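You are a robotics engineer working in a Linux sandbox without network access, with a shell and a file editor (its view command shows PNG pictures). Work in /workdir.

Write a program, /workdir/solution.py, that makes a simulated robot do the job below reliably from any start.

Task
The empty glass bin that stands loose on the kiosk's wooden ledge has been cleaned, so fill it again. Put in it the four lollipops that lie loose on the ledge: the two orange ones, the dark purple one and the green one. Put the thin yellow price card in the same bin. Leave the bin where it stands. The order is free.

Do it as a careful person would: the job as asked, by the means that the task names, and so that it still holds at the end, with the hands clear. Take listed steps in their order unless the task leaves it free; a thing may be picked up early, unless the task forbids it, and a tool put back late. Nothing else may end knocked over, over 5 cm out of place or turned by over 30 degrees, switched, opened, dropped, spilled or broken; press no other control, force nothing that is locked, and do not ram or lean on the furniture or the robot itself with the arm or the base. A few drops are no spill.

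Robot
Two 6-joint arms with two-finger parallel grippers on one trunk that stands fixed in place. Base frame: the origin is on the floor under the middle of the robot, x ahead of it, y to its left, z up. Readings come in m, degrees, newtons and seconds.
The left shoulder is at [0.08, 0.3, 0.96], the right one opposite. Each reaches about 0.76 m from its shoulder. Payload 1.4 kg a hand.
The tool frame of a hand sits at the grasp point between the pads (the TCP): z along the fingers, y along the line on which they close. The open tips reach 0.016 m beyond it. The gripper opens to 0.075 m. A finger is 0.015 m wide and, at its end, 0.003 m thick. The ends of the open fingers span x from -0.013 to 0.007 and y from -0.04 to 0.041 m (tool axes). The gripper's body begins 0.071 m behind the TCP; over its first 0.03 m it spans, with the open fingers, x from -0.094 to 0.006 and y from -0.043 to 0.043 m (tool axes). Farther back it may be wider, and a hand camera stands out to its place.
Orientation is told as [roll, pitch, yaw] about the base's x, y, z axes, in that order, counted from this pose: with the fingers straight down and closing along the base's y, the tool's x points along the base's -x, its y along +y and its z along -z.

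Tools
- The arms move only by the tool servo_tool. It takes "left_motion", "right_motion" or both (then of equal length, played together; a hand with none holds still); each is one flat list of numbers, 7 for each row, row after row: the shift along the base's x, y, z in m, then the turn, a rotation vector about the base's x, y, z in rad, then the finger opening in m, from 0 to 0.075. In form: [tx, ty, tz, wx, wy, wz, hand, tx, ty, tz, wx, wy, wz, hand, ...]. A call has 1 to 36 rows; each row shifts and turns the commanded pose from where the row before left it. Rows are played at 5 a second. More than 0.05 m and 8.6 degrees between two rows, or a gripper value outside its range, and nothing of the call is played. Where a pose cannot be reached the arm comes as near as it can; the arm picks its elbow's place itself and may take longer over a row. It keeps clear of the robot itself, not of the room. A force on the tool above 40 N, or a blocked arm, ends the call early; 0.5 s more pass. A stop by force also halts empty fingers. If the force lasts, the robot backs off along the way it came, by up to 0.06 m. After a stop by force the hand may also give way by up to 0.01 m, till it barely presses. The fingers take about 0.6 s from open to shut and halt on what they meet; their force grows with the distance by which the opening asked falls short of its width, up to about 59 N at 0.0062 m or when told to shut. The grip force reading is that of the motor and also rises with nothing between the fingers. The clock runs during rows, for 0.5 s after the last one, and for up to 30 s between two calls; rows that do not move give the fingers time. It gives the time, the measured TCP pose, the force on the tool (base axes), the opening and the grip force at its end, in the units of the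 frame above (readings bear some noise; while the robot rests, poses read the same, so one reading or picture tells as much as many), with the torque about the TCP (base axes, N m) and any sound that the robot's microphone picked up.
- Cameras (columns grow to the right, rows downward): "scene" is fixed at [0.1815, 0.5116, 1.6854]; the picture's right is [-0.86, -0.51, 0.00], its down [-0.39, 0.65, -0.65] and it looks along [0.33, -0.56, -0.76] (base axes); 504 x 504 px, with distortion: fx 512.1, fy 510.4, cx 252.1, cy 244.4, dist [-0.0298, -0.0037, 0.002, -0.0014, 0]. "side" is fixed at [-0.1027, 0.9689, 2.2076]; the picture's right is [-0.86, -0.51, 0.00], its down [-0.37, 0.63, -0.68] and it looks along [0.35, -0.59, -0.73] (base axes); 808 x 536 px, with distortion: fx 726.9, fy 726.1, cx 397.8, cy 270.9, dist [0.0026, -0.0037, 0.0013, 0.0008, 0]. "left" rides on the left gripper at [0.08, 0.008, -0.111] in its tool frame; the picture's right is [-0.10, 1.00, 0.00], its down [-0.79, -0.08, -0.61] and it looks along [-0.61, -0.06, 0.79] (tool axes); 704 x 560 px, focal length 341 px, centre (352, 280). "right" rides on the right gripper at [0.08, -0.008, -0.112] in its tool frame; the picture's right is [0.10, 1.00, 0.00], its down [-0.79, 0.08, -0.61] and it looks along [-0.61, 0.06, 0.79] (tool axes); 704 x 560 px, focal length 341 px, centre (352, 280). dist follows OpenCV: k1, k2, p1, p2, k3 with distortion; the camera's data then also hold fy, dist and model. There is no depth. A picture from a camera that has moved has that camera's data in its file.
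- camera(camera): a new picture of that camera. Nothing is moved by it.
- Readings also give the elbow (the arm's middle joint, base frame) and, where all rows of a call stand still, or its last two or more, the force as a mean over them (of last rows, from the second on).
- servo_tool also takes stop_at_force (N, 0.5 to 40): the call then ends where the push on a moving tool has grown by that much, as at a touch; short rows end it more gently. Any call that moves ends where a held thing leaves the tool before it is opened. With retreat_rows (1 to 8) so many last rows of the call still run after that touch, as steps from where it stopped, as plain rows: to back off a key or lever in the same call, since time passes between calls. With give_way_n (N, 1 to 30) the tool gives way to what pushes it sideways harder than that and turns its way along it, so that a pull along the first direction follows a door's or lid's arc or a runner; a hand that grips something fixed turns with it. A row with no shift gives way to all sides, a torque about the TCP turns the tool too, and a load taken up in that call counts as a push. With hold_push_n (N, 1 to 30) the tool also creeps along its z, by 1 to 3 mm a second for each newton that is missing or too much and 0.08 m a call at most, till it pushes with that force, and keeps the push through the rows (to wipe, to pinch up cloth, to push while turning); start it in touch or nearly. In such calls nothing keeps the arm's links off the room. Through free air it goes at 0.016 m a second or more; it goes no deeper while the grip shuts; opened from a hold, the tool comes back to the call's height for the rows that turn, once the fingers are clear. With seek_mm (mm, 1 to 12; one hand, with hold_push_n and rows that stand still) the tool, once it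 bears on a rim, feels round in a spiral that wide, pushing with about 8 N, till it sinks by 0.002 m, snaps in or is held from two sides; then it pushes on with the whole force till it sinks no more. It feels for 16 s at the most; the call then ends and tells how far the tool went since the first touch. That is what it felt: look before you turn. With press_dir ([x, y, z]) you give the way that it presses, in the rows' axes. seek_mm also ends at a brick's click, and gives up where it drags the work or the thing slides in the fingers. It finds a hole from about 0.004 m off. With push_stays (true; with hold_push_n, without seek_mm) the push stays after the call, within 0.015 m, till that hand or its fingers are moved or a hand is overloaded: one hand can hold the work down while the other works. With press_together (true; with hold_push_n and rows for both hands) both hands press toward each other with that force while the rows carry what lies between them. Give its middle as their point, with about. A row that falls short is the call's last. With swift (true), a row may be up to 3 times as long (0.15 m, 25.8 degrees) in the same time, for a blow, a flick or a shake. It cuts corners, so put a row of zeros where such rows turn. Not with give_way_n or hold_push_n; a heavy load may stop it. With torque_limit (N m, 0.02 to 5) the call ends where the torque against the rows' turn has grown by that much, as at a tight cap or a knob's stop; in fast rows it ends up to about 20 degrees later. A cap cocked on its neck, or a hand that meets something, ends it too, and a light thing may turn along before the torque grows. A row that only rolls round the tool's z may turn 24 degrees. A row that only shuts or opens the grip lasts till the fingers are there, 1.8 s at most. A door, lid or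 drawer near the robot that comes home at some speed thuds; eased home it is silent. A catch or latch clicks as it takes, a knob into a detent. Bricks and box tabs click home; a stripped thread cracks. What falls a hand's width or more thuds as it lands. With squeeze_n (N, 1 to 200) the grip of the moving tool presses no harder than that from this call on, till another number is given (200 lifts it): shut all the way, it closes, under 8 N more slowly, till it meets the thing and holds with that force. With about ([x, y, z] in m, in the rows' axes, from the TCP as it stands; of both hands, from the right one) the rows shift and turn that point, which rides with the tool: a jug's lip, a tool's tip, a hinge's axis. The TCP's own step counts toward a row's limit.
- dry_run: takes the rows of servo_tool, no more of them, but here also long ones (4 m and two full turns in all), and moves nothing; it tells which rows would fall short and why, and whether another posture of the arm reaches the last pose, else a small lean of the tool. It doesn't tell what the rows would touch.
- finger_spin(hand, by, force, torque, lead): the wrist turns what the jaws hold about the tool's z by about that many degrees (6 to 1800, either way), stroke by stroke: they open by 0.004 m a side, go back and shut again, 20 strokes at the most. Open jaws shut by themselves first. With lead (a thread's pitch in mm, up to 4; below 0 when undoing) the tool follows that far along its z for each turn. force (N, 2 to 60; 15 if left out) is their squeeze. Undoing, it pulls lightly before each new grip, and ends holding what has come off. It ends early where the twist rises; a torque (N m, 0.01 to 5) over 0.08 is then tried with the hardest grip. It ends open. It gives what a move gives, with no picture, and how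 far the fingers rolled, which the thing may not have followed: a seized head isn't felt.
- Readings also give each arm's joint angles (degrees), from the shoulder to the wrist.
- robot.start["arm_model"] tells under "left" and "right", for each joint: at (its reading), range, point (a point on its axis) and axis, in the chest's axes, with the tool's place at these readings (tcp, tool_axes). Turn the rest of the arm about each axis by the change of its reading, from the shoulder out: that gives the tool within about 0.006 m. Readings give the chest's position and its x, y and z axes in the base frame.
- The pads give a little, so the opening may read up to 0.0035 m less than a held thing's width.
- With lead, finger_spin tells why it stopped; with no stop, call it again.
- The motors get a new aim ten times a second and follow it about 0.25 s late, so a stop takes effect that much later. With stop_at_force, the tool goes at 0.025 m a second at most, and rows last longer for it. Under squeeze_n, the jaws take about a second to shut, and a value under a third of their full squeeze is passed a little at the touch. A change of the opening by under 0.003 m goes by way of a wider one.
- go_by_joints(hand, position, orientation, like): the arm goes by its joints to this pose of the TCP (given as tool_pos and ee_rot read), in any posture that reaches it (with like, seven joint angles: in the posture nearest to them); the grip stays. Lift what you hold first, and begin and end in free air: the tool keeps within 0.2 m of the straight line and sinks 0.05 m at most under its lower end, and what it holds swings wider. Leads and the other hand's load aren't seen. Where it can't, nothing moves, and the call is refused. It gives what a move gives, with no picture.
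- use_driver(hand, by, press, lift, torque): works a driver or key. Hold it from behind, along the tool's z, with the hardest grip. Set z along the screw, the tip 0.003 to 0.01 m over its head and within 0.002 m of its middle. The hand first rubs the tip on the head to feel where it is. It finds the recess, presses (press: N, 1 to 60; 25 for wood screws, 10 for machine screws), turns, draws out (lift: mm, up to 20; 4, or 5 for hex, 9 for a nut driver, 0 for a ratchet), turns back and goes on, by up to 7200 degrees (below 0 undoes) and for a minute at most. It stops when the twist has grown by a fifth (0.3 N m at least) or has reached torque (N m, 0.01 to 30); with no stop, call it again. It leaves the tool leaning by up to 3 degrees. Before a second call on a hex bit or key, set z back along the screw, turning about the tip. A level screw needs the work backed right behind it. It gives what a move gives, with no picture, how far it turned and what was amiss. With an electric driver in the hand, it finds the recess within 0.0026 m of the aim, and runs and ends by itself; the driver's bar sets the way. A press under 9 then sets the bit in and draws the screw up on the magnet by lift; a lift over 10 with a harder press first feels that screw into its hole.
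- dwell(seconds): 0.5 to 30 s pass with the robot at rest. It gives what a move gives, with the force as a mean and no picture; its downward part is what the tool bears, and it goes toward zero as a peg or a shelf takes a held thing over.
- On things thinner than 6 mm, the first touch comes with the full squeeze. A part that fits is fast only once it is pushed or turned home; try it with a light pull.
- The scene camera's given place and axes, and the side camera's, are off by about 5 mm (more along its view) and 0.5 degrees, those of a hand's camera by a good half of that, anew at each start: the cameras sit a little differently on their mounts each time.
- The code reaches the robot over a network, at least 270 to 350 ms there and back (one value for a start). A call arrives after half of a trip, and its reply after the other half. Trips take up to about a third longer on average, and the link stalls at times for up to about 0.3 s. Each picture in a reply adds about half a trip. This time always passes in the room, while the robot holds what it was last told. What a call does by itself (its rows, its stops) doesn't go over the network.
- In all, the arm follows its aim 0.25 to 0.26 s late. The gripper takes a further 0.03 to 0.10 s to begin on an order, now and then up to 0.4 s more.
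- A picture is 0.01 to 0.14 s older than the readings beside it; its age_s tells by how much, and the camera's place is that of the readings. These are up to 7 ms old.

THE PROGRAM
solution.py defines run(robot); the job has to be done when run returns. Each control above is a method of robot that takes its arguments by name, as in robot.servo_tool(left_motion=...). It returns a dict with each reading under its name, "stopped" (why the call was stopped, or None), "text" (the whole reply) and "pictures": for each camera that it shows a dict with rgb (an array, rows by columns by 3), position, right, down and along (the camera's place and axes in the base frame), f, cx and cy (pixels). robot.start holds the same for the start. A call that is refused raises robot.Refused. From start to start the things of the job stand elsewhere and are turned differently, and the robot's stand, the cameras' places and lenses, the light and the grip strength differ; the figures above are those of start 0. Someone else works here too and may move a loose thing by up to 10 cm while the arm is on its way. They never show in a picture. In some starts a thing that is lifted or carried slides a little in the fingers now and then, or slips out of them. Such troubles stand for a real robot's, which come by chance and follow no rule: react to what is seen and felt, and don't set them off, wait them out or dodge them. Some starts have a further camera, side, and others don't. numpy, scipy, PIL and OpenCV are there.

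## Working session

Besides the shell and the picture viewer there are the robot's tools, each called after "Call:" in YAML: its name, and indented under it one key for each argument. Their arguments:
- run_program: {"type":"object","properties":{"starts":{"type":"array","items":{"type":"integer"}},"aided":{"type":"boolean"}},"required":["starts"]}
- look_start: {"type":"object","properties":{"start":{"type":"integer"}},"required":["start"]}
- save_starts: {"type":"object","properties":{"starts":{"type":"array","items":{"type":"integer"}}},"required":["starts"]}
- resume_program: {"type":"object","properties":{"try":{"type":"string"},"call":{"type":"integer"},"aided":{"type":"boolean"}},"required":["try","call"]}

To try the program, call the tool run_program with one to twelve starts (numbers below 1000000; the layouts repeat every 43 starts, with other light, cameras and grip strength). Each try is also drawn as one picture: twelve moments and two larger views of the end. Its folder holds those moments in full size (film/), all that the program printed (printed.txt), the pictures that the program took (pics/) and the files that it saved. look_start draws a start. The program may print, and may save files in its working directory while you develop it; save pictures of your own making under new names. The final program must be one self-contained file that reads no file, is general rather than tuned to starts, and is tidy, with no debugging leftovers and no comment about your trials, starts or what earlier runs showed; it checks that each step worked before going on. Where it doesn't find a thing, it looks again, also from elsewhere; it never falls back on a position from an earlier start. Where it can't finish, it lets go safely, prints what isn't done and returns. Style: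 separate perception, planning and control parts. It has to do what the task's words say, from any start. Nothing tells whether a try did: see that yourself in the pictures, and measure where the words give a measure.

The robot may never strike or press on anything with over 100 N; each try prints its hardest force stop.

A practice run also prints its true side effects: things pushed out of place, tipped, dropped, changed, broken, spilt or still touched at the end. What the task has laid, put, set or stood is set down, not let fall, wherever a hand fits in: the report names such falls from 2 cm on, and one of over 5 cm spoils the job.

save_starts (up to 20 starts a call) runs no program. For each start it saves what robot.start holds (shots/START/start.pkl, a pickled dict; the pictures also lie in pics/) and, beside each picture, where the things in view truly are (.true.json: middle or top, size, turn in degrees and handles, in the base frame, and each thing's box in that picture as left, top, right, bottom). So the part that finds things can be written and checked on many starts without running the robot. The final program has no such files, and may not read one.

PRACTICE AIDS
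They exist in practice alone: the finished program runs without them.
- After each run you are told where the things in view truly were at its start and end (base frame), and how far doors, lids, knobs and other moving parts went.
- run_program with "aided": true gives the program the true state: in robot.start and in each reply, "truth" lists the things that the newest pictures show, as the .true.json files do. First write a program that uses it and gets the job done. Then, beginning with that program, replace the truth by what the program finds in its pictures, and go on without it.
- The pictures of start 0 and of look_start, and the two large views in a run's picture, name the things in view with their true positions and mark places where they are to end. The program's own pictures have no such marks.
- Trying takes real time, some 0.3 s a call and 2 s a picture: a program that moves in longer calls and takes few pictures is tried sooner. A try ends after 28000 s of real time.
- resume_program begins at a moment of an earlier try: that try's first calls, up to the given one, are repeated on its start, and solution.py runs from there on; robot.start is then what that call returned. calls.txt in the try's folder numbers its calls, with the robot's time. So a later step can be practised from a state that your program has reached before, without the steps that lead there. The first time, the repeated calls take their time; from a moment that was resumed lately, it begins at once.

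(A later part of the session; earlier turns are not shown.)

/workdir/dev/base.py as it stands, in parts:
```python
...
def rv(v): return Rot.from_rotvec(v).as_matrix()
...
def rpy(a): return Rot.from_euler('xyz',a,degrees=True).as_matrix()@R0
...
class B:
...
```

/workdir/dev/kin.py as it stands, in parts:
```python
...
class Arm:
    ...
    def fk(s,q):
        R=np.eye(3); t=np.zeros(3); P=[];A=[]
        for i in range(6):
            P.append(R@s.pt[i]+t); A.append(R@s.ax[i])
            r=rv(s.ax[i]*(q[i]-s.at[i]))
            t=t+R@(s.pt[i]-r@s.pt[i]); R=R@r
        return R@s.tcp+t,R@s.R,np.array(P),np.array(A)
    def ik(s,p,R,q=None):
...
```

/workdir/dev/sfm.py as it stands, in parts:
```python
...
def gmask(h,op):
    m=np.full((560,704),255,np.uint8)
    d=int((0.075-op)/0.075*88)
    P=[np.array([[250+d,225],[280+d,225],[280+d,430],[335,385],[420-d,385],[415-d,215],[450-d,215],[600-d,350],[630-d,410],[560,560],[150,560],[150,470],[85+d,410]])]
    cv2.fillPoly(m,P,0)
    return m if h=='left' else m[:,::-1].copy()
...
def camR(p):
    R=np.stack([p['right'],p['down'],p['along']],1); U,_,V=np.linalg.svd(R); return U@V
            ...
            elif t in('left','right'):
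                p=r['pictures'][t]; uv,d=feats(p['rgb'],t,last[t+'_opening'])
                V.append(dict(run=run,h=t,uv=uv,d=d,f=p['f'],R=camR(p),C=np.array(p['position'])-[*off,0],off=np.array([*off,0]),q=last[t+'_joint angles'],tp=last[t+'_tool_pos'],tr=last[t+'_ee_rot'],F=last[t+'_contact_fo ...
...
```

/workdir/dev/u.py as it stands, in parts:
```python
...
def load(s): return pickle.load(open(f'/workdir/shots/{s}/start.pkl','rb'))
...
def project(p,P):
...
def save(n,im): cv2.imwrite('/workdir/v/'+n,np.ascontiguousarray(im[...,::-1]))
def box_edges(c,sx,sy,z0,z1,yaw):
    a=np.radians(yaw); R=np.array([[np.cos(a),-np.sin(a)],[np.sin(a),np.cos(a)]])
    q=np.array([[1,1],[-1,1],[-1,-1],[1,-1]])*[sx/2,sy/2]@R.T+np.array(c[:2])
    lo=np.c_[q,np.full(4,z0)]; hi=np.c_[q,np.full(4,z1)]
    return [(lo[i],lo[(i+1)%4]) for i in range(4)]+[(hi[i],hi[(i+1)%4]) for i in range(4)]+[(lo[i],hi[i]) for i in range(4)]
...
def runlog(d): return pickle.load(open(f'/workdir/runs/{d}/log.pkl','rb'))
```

```bash
cd /workdir/dev; cat > sfm3.py <<'E'
from sfm import *
from scipy.optimize import least_squares
from scipy.ndimage import map_coordinates
V,M=pickle.load(open('sfm1.pkl','rb')); B=pickle.load(open('sfm2.pkl','rb'))
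TR={'005_start0':([0.565,0.015,-90],[0.545,-0.185,-90]),'005_start13':([0.565,0.015,-90],[0.545,-0.185,-90]),'005_start2':([0.565,0.015,-90],[0.532,-0.181,-98]),'005_start8':([0.584,-0.002,72],[0.542,-0.166,86])}
def pic(i,g):
    S=np.exp(g[6]); Q=rv(g[3:6]); o=np.array([0.56,0,0.93])
    R=Q@B['Rs'][i]; C=o+S*Q@(B['Cs'][i]-o)+g[:3]
    return dict(position=C,right=R[:,0],down=R[:,1],along=R[:,2],f=340.7,cx=351.5,cy=279.5)
g=np.zeros(7)
G=[]
for v in V:
    f=v['rgb'].astype(np.float32)
    G.append((cv2.GaussianBlur(f[...,1]-0.5*f[...,0]-0.5*f[...,2]+0.5*np.minimum(f[...,1]-f[...,0],0),(0,0),1.5),cv2.GaussianBlur(f[...,1],(0,0),0.8)))
for rng in [10,6,4,3]:
    obs=[]
    for i,v in enumerate(V):
        p=pic(i,g); b,c=TR[v['run']]; m=gmask(v['h'],0.075)&gmask(v['h'],0)
        for kind,E in (('bin',box_edges(b,0.1155,0.1555,0.932,0.995,b[2])[4:8]),('card',box_edges(c,0.1,0.07,0.931,0.931,c[2])[:4])):
            for a,bb in E:
                P=np.linspace(a,bb,9)[1:-1]
                if ((P-p['position'])@p['along']).min()<0.05: continue
                uv=project(p,P); t=uv[-1]-uv[0]; t/=np.linalg.norm(t); n=np.array([-t[1],t[0]])
                if kind=='card' and n@(project(p,[c[0],c[1],0.931])-uv[3])<0: n=-n
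                for Pk,u in zip(P,uv):
                    if not(15<u[0]<690 and 15<u[1]<545) or not m[int(u[1]),int(u[0])]: continue
                    s=np.arange(-rng,rng+.01,.25); q=u+s[:,None]*n
                    pr=map_coordinates(G[i][kind=='card'],q[:,::-1].T,order=1)
                    if kind=='card': pr=np.gradient(pr)*4
                    k=pr.argmax()
                    if 0<k<len(s)-1 and pr[k]>(20 if kind=='card' else 8): obs.append((i,Pk,q[k],n,kind))
    by={}
    for o in obs: by.setdefault(o[0],[]).append(o)
    by={i:(np.array([o[1] for o in l]),np.array([o[2] for o in l]),np.array([o[3] for o in l])) for i,l in by.items()}
    f=lambda g:np.concatenate([((project(pic(i,g),P)-q)*n).sum(1) for i,(P,q,n) in by.items()])
    r=least_squares(f,g,loss='cauchy',f_scale=1,x_scale=0.01); g=r.x; print(len(obs),g.round(4),np.median(abs(r.fun)))
S=np.exp(g[6]); Q=rv(g[3:6]); o=np.array([0.56,0,0.93])
B['X']=o+S*(B['X']-o)@Q.T+g[:3]
P=[pic(i,g) for i in range(len(V))]
B['Cs']=np.array([p['position'] for p in P]); B['Rs']=np.array([camR(p) for p in P])
pickle.dump(B,open('sfm3.pkl','wb'))
for run in TR:
  for h in('left','right'):
    I=[i for i,v in enumerate(V) if v['run']==run and v['h']==h]
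    dC=np.array([B['Cs'][i]-V[i]['C'] for i in I])*1e3
    dR=np.degrees([Rot.from_matrix(B['Rs'][i]@V[i]['R'].T).as_rotvec() for i in I])
    dT=np.array([B['Cs'][i]+B['Rs'][i]@V[i]['R'].T@(np.array(V[i]['tp'])-V[i]['off']-V[i]['C'])-(np.array(V[i]['tp'])-V[i]['off']) for i in I])*1e3
    print(run,h,'cam',dC.mean(0).round(1),dC.std(0).round(1),'rot',dR.mean(0).round(1),dR.std(0).round(1),'tcp',dT.mean(0).round(1),dT.std(0).round(1))
E
time python sfm3.py
```

```text
4312 [-0.0014  0.0016 -0.0077  0.0091  0.0201 -0.007   0.0185] 0.34983621798102676
4919 [-0.0013  0.0015 -0.0078  0.0088  0.0204 -0.0072  0.0185] 0.2975390501313045
4908 [-0.0013  0.0015 -0.0078  0.0088  0.0203 -0.0072  0.0184] 0.2549521679618398
4887 [-0.0013  0.0015 -0.0078  0.0088  0.0202 -0.0073  0.0184] 0.2514850755356445
005_start0 left cam [-5.4 -4.8  5.5] [1.8 1.7 3.5] rot [ 1.7 -2.1  0.6] [0.3 0.2 0.2] tcp [-3.2 -2.8  6.5] [1.2 1.8 1.9]
005_start0 right cam [ 2.2 -5.5  1. ] [4.3 4.7 3.2] rot [-0.5 -3.1  4.5] [0.5 0.8 0.2] tcp [-0.1  2.7  6.3] [1.6 2.3 1.9]
005_start13 left cam [ 2.1  8.  -3.9] [3.3 1.5 2.4] rot [-0.4  3.6 -0.7] [0.5 0.1 0.2] tcp [-1.2  6.6 -9.6] [2.2 2.  1.6]
005_start13 right cam [-8.4 -2.9  1.7] [2.1 3.5 1.5] rot [ 1.9  0.1 -1.1] [0.2 0.4 0.3] tcp [-7.3 -3.2  3.8] [2.6 2.7 1.7]
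005_start2 left cam [ 4.1  3.7 -3. ] [1.3 1.3 2.4] rot [-0.3  3.   0.9] [0.6 0.2 0.4] tcp [ 2.5  4.9 -7.9] [1.4 1.6 1.6]
005_start2 right cam [ 2.4 -4.3 -4.7] [2.4 3.2 2.8] rot [-1.4  4.7 -1.7] [0.8 0.5 0.2] tcp [  0.6  -8.2 -14. ] [1.8 3.4 2.7]
005_start8 left cam [ 5.4  8.9 -2.6] [5.1 3.5 2.2] rot [ 3.6  3.3 -3. ] [0.7 0.6 0.2] tcp [ -0.6   6.7 -12.2] [2.9 2.6 1.9]
005_start8 right cam [-1.3  2.7 -0.6] [2.7 1.9 2.9] rot [ 3.1  0.3 -2.6] [0.3 0.6 0.3] tcp [ 1.2 -0.3  2.1] [1.2 1.3 0.9]
real	0m12.197s
user	0m11.831s
sys	0m1.687s
```

```bash
cd /workdir/dev; cat > errfit.py <<'E'
from sfm import *
from scipy.optimize import least_squares
V,M=pickle.load(open('sfm1.pkl','rb')); B=pickle.load(open('sfm3.pkl','rb'))
for v in V: v.pop('rgb'); v.pop('d'); v.pop('uv')
for v,C,R in zip(V,B['Cs'],B['Rs']): v['Ct']=C+v['off']; v['Rt']=R; v['C']=v['C']+v['off']
pickle.dump(V,open('gt.pkl','wb'))
E
python errfit.py; cat > errfit.py <<'E'
from u import *; from kin import *
from scipy.optimize import least_squares
np.set_printoptions(linewidth=200,suppress=True)
V=pickle.load(open('gt.pkl','rb'))
for run in ['005_start0','005_start2','005_start8','005_start13']:
  d=load(int(run[9:]))
  for h in('left','right'):
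    a=Arm(d,h); W=[v for v in V if v['run']==run and v['h']==h]
    rows=[];ys=[];fe=[];mo=[]
    for v in W:
        q=np.radians(np.array(v['q'])[a.k]); p,R,P,A=a.fk(q); Rt=rpy(v['tr'])
        fe.append(np.r_[(p-v['tp'])*1e3,np.degrees(Rot.from_matrix(R@Rt.T).as_rotvec())])
        mo.append(np.r_[Rt.T@(v['C']-v['tp'])*1e3,np.degrees(Rot.from_matrix(Rt.T@v['R']).as_rotvec())])
        Jq=np.vstack([np.cross(A,v['C']-P).T,A.T])
        Jm=np.block([[Rt,np.zeros((3,3))],[np.zeros((3,3)),Rt]])
        Jb=np.vstack([np.c_[np.eye(3),np.cross(np.eye(3),v['C']-P[0]).T],np.c_[np.zeros((3,3)),np.eye(3)]])
        qc,_=a.ik(*v['cmd'],q)
        v['J']=(Jq,Jm,Jb); v['y']=np.r_[v['Ct']-v['C'],Rot.from_matrix(v['Rt']@v['R'].T).as_rotvec()]; v['dq']=qc-q
        com=p-R[:,2]*0.14-R[:,0]*0.04
        v['g']=np.array([A[j]@(np.cross(com-P[j],[0,0,-9.8*1.2])+(np.cross(P[3]-P[j],[0,0,-9.8*1.]) if j<3 else 0)) for j in range(6)])
    print(run,h,'fk',np.mean(fe,0).round(1),np.std(fe,0).round(1),'mount',np.mean(mo,0).round(2),np.std(mo,0).round(2))
    wt=np.r_[[1/0.001]*3,[1/0.003]*3]
    for name,F,pri in [('q+m',lambda v:np.hstack(v['J'][:2]),[.05]*6+[.003]*3+[.006]*3),
                   ('q+m+b',lambda v:np.hstack(v['J']),[.05]*6+[.003]*3+[.006]*3+[.005]*3+[.01]*3),
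                   ('q+m+g',lambda v:np.hstack(v['J'][:2]+(v['J'][0]*v['g'],)),[.05]*6+[.003]*3+[.006]*3+[.01]*6),
                   ('q+m+dq',lambda v:np.hstack(v['J'][:2]+(v['J'][0]*np.tanh(v['dq']/0.003),)),[.05]*6+[.003]*3+[.006]*3+[.01]*6)]:
        A=np.vstack([F(v)*wt[:,None] for v in W]); y=np.concatenate([v['y']*wt for v in W])
        x=np.linalg.solve(A.T@A+np.diag(1/np.array(pri)**2),A.T@y); r=((y-A@x).reshape(-1,6)/wt)
        print('   ',name,'res',(r[:,:3].std(0)*1e3).round(1),np.degrees(r[:,3:].std(0)).round(2),'q',np.degrees(x[:6]).round(1),'m',(x[6:9]*1e3).round(1),np.degrees(x[9:12]).round(1),(x[12:]*1e3).round(1))
E
python errfit.py
```

```text
005_start0 left fk [ 0.   0.1  0.2  0.   0.  -0. ] [0.2 0.2 0.3 0.  0.1 0. ] mount [  79.93    8.03 -111.85  -28.45  -31.36   91.76] [0.15 0.18 0.15 0.04 0.04 0.02]
    q+m res [0.7 1.2 0.9] [0.09 0.15 0.13] q [ 1.8 -1.   1.1 -1.1  3.4 -0.2] m [-0.5  2.5 -1.8] [-0.1  0.  -0.1] []
    q+m+b res [0.3 0.8 0.3] [0.06 0.07 0.13] q [ 0.7 -0.2  0.2 -1.2  2.5 -0.7] m [-1.   2.6 -1.7] [-0.   0.1 -0.1] [-6.5 -3.1  1.2  6.6 -1.6 -0.5]
    q+m+g res [0.5 1.3 0.4] [0.08 0.12 0.13] q [ 1.8 -2.3  1.1 -1.1  3.5 -0.1] m [-0.6  2.6 -1. ] [-0.   0.1 -0.1] [ 0.   2.6  0.3  1.1  7.2 -1.1]
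    q+m+dq res [0.5 0.8 0.7] [0.11 0.12 0.06] q [ 1.8 -0.8  1.  -1.1  3.5 -0.1] m [-0.3  2.6 -2.7] [-0.1  0.  -0.1] [-3.8  0.3  0.8 -0.7 -1.9 -0.7]
005_start0 right fk [ 0.   0.1  0.1  0.  -0.  -0. ] [0.1 0.2 0.4 0.  0.1 0. ] mount [  80.79   -7.92 -111.82  -30.57  -27.73   81.08] [0.2  0.59 0.19 0.03 0.03 0.02]
    q+m res [1.  1.6 2.3] [0.11 0.14 0.14] q [ 0.  -2.1  3.  -3.5 -2.1 -4.3] m [ 1.5 -1.6 -0.8] [ 0.2 -0.2 -0. ] []
    q+m+b res [0.4 0.6 0.5] [0.07 0.08 0.12] q [-0.6  0.2 -0.6 -2.3 -2.8 -4.5] m [-0.2 -0.9  1.3] [ 0.1 -0.1 -0. ] [-9.9 -1.2 -1.4 -6.7 -2.5 -0.4]
    q+m+g res [1.4 1.5 1.3] [0.11 0.14 0.13] q [ 0.1 -4.1  4.1 -3.7 -2.  -4.2] m [ 1.1 -1.9  0.5] [ 0.1 -0.2 -0. ] [ 0.   3.9 -2.7  2.6  6.3  4.2]
    q+m+dq res [1.  1.6 2.2] [0.11 0.14 0.14] q [ 0.  -2.1  3.1 -3.6 -2.1 -4.3] m [ 1.5 -1.6 -0.5] [ 0.1 -0.2 -0. ] [ 0.5 -0.6 -2.4 -0.8 -0.9 -0.5]
005_start2 left fk [-0.1  0.1  0.1 -0.  -0.   0. ] [0.2 0.2 0.3 0.  0.  0.1] mount [  80.      7.77 -111.96  -28.48  -31.38   91.79] [0.16 0.19 0.17 0.04 0.05 0.03]
    q+m res [0.6 1.6 1.3] [0.16 0.12 0.16] q [-1.1  1.4 -1.3  2.3 -1.3  0.8] m [-1.9  1.9  1.6] [ 0.1  0.3 -0.1] []
    q+m+b res [0.3 0.7 0.3] [0.09 0.09 0.14] q [-0.6  0.4  0.4  2.  -1.6  1.5] m [-1.   2.   0.3] [ 0.   0.2 -0.1] [ 9.1  2.3 -0.6  6.5 -8.6  0.4]
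    q+m+g res [0.7 1.5 1.1] [0.18 0.12 0.16] q [-1.1  1.6 -2.3  2.3 -1.3  0.8] m [-1.7  1.9  1.7] [ 0.1  0.3 -0.1] [ 0.  -0.5  2.6  0.7  7.9 -3.2]
    q+m+dq res [0.7 1.2 1.2] [0.15 0.13 0.12] q [-1.   1.4 -1.2  2.3 -1.3  0.8] m [-2.2  2.   1.4] [ 0.1  0.2 -0.1] [-4.  -0.8  0.6  0.3 -1.9  0.4]
005_start2 right fk [-0.   0.1 -0.   0.  -0.   0. ] [0.2 0.3 0.4 0.  0.1 0.1] mount [  80.69   -8.64 -111.37  -30.59  -27.77   81.09] [0.53 0.41 0.29 0.07 0.05 0.04]
    q+m res [0.9 3.2 2.4] [0.23 0.17 0.2 ] q [-1.   3.2 -3.7  5.2 -0.   1. ] m [-0.4 -0.7  1.5] [-0.2  0.1  0.1] []
    q+m+b res [0.6 0.9 0.5] [0.1  0.07 0.18] q [ 0.4  0.4 -0.6  5.2  0.7  2.1] m [ 1.2  0.  -0.6] [-0.  0.  0.] [17.9 -1.6 -4.1  2.1  0.4  0.3]
    q+m+g res [0.9 3.2 1.8] [0.23 0.23 0.18] q [-1.   4.2 -5.6  5.4  0.   1.1] m [-0.1 -0.7  1.7] [-0.3  0.1  0.1] [ 0.  -2.1  5.2 -1.1 16.8 -0. ]
    q+m+dq res [1.  2.3 2.2] [0.22 0.19 0.19] q [-1.   3.2 -3.6  5.2 -0.   1.1] m [-0.6 -1.1  1.4] [-0.2  0.1  0.1] [-6.  -1.1  0.4  0.2 -1.6  0.2]
005_start8 left fk [-0.1 -0.1 -0.  -0.  -0.   0. ] [0.2 0.3 0.3 0.  0.1 0. ] mount [  80.01    7.99 -111.95  -28.44  -31.36   91.78] [0.25 0.27 0.43 0.12 0.07 0.03]
    q+m res [1.3 2.1 1.4] [0.14 0.12 0.2 ] q [-0.6  4.6 -6.2  6.1 -0.7 -4.1] m [ 1.   0.4 -3.4] [-0.  -0.1  0. ] []
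    q+m+b res [0.9 1.  0.8] [0.11 0.07 0.18] q [-0.5  1.6 -2.8  5.5 -1.3 -3.5] m [ 2.3  0.  -4.1] [-0.1 -0.2  0.1] [12.   0.7 -3.3 14.8 -0.2  0.3]
    q+m+g res [1.3 2.1 1.2] [0.12 0.12 0.18] q [-0.5  5.2 -8.1  6.1 -0.7 -4. ] m [ 1.2  0.4 -2.9] [ 0.  -0.1  0. ] [ 0.  -1.1  5.   3.5 18.4  0.2]
    q+m+dq res [1.1 1.8 1.2] [0.12 0.13 0.1 ] q [-0.6  4.5 -6.2  6.2 -0.7 -4. ] m [ 0.8  0.7 -2.3] [-0.  -0.2  0. ] [-4.6 -1.2  0.6  0.3 -2.4  0.2]
005_start8 right fk [-0.1 -0.1 -0.2  0.   0.   0. ] [0.2 0.3 0.4 0.  0.1 0. ] mount [  80.88   -8.13 -111.9   -30.57  -27.73   81.12] [0.25 0.54 0.19 0.04 0.05 0.02]
    q+m res [0.5 0.6 0.8] [0.08 0.04 0.1 ] q [-0.4 -1.1  1.2 -0.8 -1.   3.6] m [-1.7 -1.7  2.8] [ 0.4 -0.1  0.1] []
    q+m+b res [0.3 0.6 0.3] [0.07 0.03 0.1 ] q [-0.2 -0.7  0.2 -0.5 -0.9  3.8] m [-2.4 -1.7  2.7] [ 0.4 -0.   0.1] [-2.1 -2.8 -0.5 -2.7  4.4 -0.2]
    q+m+g res [0.6 0.6 0.5] [0.07 0.05 0.1 ] q [-0.4 -1.8  1.8 -1.1 -1.   3.6] m [-1.8 -1.7  3.1] [ 0.4 -0.1  0.1] [ 0.   1.3 -1.5  6.7  6.1  2.9]
    q+m+dq res [0.5 0.5 0.7] [0.05 0.05 0.06] q [-0.4 -0.9  1.2 -1.  -1.   3.6] m [-1.8 -1.8  1.5] [ 0.4 -0.1  0.1] [-3.  -0.1 -0.3  0.3 -1.9 -0.7]
005_start13 left fk [ 0.1  0.1 -0.2  0.  -0.  -0. ] [0.2 0.3 0.4 0.  0.1 0.1] mount [  79.82    7.68 -111.82  -28.41  -31.43   91.79] [0.15 0.26 0.17 0.03 0.04 0.02]
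    q+m res [0.8 2.  1.3] [0.12 0.17 0.14] q [-1.5  2.  -2.5  3.5 -2.8 -0.3] m [ 1.3  0.7 -0. ] [0.  0.1 0. ] []
    q+m+b res [0.7 0.9 0.7] [0.1  0.07 0.13] q [-0.7  0.6 -1.3  3.8 -2.5  0.4] m [ 1.7  1.1 -2.5] [-0.  -0.1 -0. ] [10.8  3.1 -4.8  5.5 -2.3  0.5]
    q+m+g res [0.7 2.  1. ] [0.12 0.14 0.13] q [-1.5  2.5 -3.8  3.  -2.7 -0.3] m [1.5 0.5 0.3] [0.1 0.1 0. ] [ 0.  -0.9  3.5 14.8  8.1 -2.6]
    q+m+dq res [0.8 1.4 1.2] [0.1  0.17 0.12] q [-1.4  2.  -2.2  3.4 -2.7 -0.3] m [ 0.6  1.1 -0.6] [-0. -0. -0.] [-4.6 -0.9 -0.6  0.6 -2.3 -0.8]
005_start13 right fk [ 0.1  0.2 -0.3 -0.   0.   0. ] [0.2 0.3 0.3 0.  0.1 0.1] mount [  79.91   -8.33 -110.62  -30.53  -27.74   81.13] [0.44 0.31 0.17 0.04 0.05 0.03]
    q+m res [0.4 0.8 0.9] [0.14 0.06 0.16] q [-0.1 -1.1  1.3 -0.9 -0.7  1.9] m [ 5.1 -1.9 -5.5] [-0.  -0.1  0.1] []
    q+m+b res [0.4 0.7 0.3] [0.08 0.06 0.15] q [-0.2  0.3  0.4 -0.9 -1.1  2. ] m [ 4.6 -2.5 -5.2] [-0.  -0.1  0.1] [ -3.2  -2.3   1.   -2.1 -11.2  -0.2]
    q+m+g res [0.5 0.8 0.6] [0.11 0.07 0.16] q [-0.1 -2.1  1.6 -1.  -0.7  1.9] m [ 5.1 -2.  -5. ] [ 0.  -0.1  0.1] [ 0.   2.1 -0.7  5.2  4.9  2.6]
    q+m+dq res [0.3 0.7 0.9] [0.12 0.06 0.09] q [-0.1 -1.1  1.4 -0.9 -0.7  1.9] m [ 4.8 -2.  -5.7] [-0.  -0.1  0.1] [-2.3 -0.  -1.3 -0.7 -1.7 -0.3]
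```

```bash
cd /workdir/dev; cat > plotmap.py <<'E'
from u import *
B=pickle.load(open('sfm3.pkl','rb'))
cnt=np.bincount(B['pt'],minlength=len(B['X'])); X=B['X'][cnt>=5]
def plot(a,b,ra,rb,sel,col,k=1300):
    W=int(abs(ra[1]-ra[0])*k);H=int(abs(rb[1]-rb[0])*k); im=np.full((H,W,3),255,np.uint8)
    fx=lambda v:int((v-ra[0])/(ra[1]-ra[0])*W); fy=lambda v:int((v-rb[0])/(rb[1]-rb[0])*H)
    for v in np.arange(-1,2,0.1):
        cv2.line(im,(fx(v),0),(fx(v),H),(220,220,220)); cv2.putText(im,'%.1f'%v,(fx(v),12),0,0.4,(0,0,0))
        cv2.line(im,(0,fy(v)),(W,fy(v)),(220,220,220)); cv2.putText(im,'%.1f'%v,(0,fy(v)),0,0.4,(0,0,0))
    C=cv2.applyColorMap((np.clip(col,0,1)*255).astype(np.uint8)[:,None],cv2.COLORMAP_JET)[:,0,::-1]
    for p,c in zip(X[sel],C[sel]): cv2.circle(im,(fx(p[a]),fy(p[b])),1,tuple(int(x) for x in c),-1)
    return im
a=plot(1,0,(0.6,-0.6),(1.05,0.35),X[:,2]>0.9,(X[:,2]-0.9)/0.4)
b=plot(0,2,(0.35,1.05),(1.45,0.7),abs(X[:,1]-0.03)<0.3,(X[:,1]+0.3)/0.6)
c=plot(1,2,(0.6,-0.6),(1.45,0.85),(X[:,0]<0.75),(X[:,0]-0.45)/0.3)
H=max(a.shape[0]+c.shape[0],b.shape[0]); im=np.full((H,a.shape[1]+b.shape[1],3),255,np.uint8)
im[:a.shape[0],:a.shape[1]]=a; im[a.shape[0]:a.shape[0]+c.shape[0],:c.shape[1]]=c; im[:b.shape[0],a.shape[1]:]=b
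save('a.png',cv2.resize(im,None,fx=0.75,fy=0.75,interpolation=cv2.INTER_AREA))
L=runlog('005_start13'); P=[r['pictures'][t]['rgb'] for t,r,c in L if t in('left','right')]
save('b.png',np.vstack([np.hstack([P[i][::-1,::-1] for i in r]) for r in ([3,19],[24,41])]))
E
python plotmap.py
```

```text
(no output)
```

View /workdir/v/a.png

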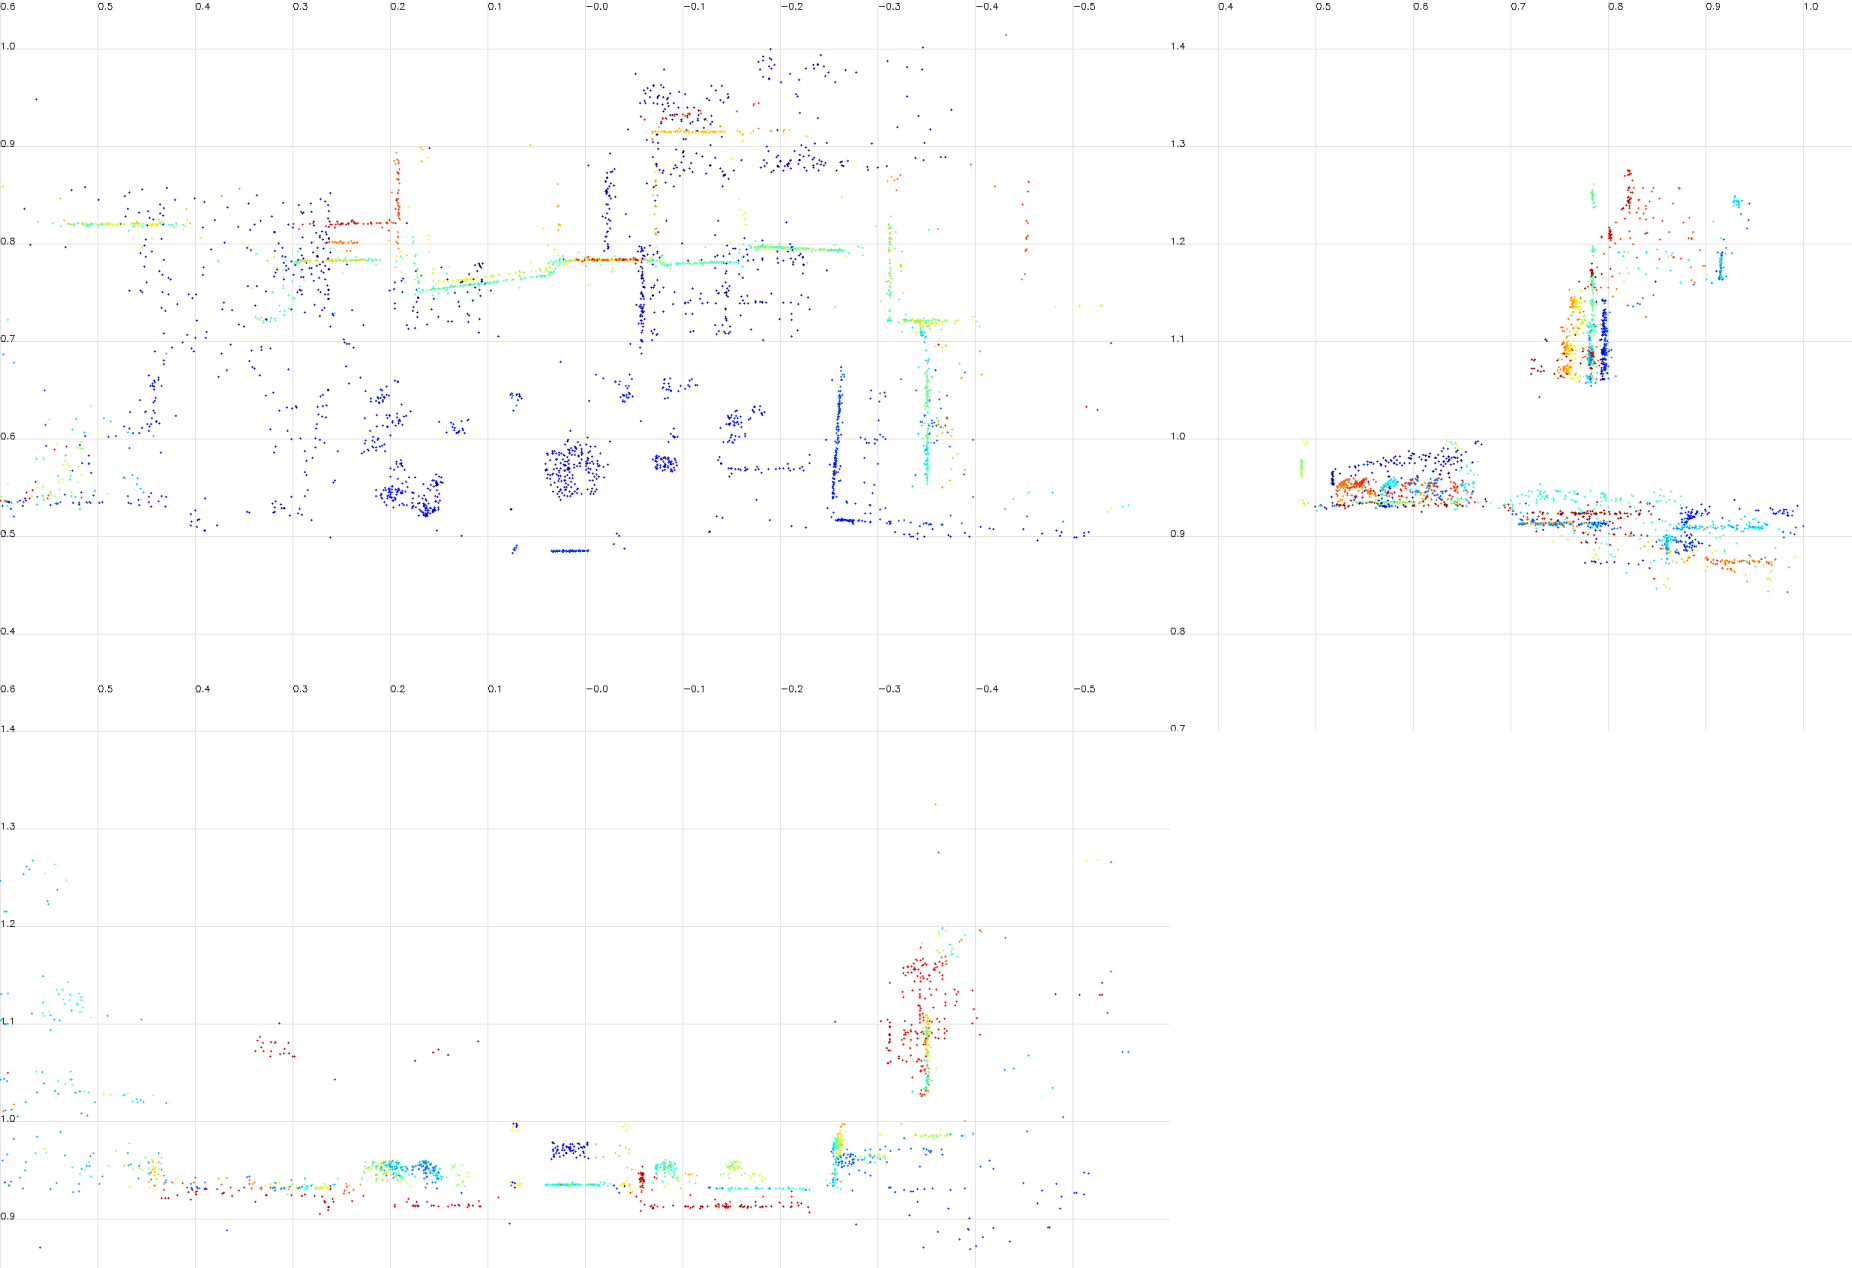

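View /workdir/v/b.png

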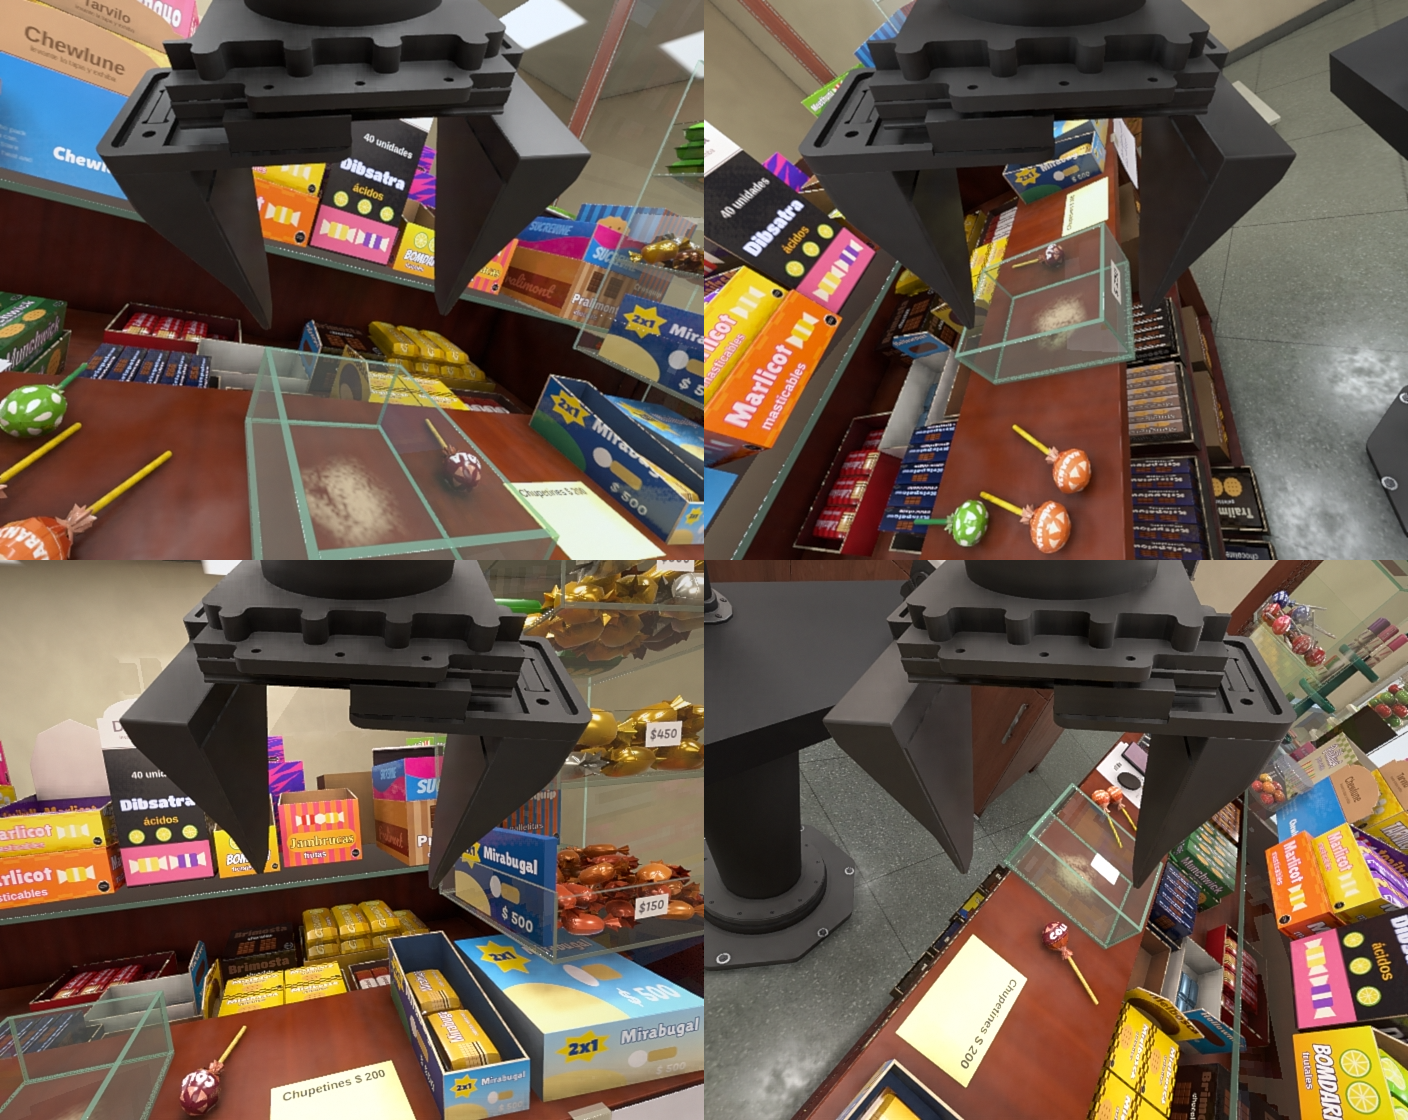

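```bash
cd /workdir/dev; ls -l --time-style=full-iso ../runs/005_start*/log.pkl ../runs/005_start*/film.png | cut -c30-; cat > fr.py <<'E'
from u import *; from kin import *
np.set_printoptions(linewidth=200,suppress=True)
ims=[]
for run in ['005_start0','005_start2','005_start8','005_start13']:
  d=load(int(run[9:])); L=runlog(run)
  for h in('left','right'):
    a=Arm(d,h); prev=None; E=[];S=[]; G=[]; op=0
    for t,r,c in L:
        if t==h and op>0.07: G.append(r['pictures'][h]['rgb'].astype(np.float32))
        if t!='go': continue
        op=r[h+'_opening']
        q=np.radians(np.array(r[h+'_joint angles'])[a.k]); qc,_=a.ik(*c[h],q)
        if prev is not None and np.linalg.norm(prev[0]-c[h][0])>1e-3:
            u=0.85; qb,_=a.ik(prev[0]+u*(c[h][0]-prev[0]),rv(u*Rot.from_matrix(c[h][1]@prev[1].T).as_rotvec())@prev[1],qc)
            E.append(np.degrees(qc-q)); S.append(np.tanh(np.degrees(qc-qb)/0.3))
        prev=c[h]
    E=np.array(E);S=np.array(S); out=[]
    for j in range(6):
        A=np.c_[S[:,j],np.ones(len(S))]; x=np.linalg.lstsq(A,E[:,j],rcond=None)[0]; out.append('%5.2f %5.2f (%.2f)'%(x[0],x[1],(E[:,j]-A@x).std()))
    print(run,h,' | '.join(out))
    g=np.median(G,0).astype(np.uint8); ims.append(g[200:560:1,60:660])
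save('a.png',cv2.resize(np.vstack([np.hstack(ims[i:i+2]) for i in (0,6)]),None,fx=1.4,fy=1.4))
E
python fr.py
```

```text
4366 1970-01-01 00:00:00.000000000 +0000 ../runs/005_start0/film.png
3114 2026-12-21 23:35:23.304605988 +0000 ../runs/005_start0/log.pkl
6738 1970-01-01 00:00:00.000000000 +0000 ../runs/005_start13/film.png
8034 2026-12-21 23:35:33.656606345 +0000 ../runs/005_start13/log.pkl
1609 1970-01-01 00:00:00.000000000 +0000 ../runs/005_start2/film.png
6367 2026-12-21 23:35:37.028606461 +0000 ../runs/005_start2/log.pkl
8234 1970-01-01 00:00:00.000000000 +0000 ../runs/005_start8/film.png
6600 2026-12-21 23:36:00.764607279 +0000 ../runs/005_start8/log.pkl
005_start0 left  0.16  0.01 (0.09) |  0.61  0.26 (0.60) |  0.48 -0.56 (1.04) |  0.53  0.25 (0.62) |  0.45 -0.02 (0.17) |  0.33 -0.03 (0.13)
005_start0 right  0.12  0.09 (0.10) |  0.53 -0.06 (0.32) |  0.24  0.02 (0.47) |  0.40 -0.08 (0.42) |  0.23  0.14 (0.14) |  0.29 -0.01 (0.13)
005_start2 left  0.14  0.06 (0.14) |  0.60  0.03 (0.41) |  0.54 -0.12 (0.71) |  0.45  0.03 (0.45) |  0.40  0.01 (0.17) |  0.28 -0.01 (0.15)
005_start2 right  0.25 -0.11 (0.16) |  0.52 -0.24 (0.31) |  0.35 -0.08 (0.41) |  0.21  0.22 (0.36) |  0.25 -0.02 (0.18) |  0.26 -0.04 (0.16)
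005_start8 left  0.23 -0.06 (0.11) |  0.92  0.09 (0.50) |  0.74 -0.47 (1.10) |  0.53  0.25 (0.94) |  0.36 -0.15 (0.16) |  0.21 -0.09 (0.11)
005_start8 right  0.14  0.12 (0.10) |  0.57 -0.27 (0.39) | -0.06  0.34 (0.77) |  0.11 -0.16 (0.46) |  0.36  0.06 (0.14) |  0.35  0.04 (0.12)
005_start13 left  0.16  0.03 (0.13) |  0.50 -0.43 (0.49) |  0.28  0.63 (0.95) |  0.33 -0.20 (0.52) |  0.24  0.06 (0.15) |  0.30 -0.09 (0.11)
005_start13 right  0.18  0.03 (0.13) |  0.67  0.09 (0.31) |  0.43 -0.36 (0.56) |  0.26  0.04 (0.33) |  0.37  0.04 (0.16) |  0.34  0.19 (0.12)
```

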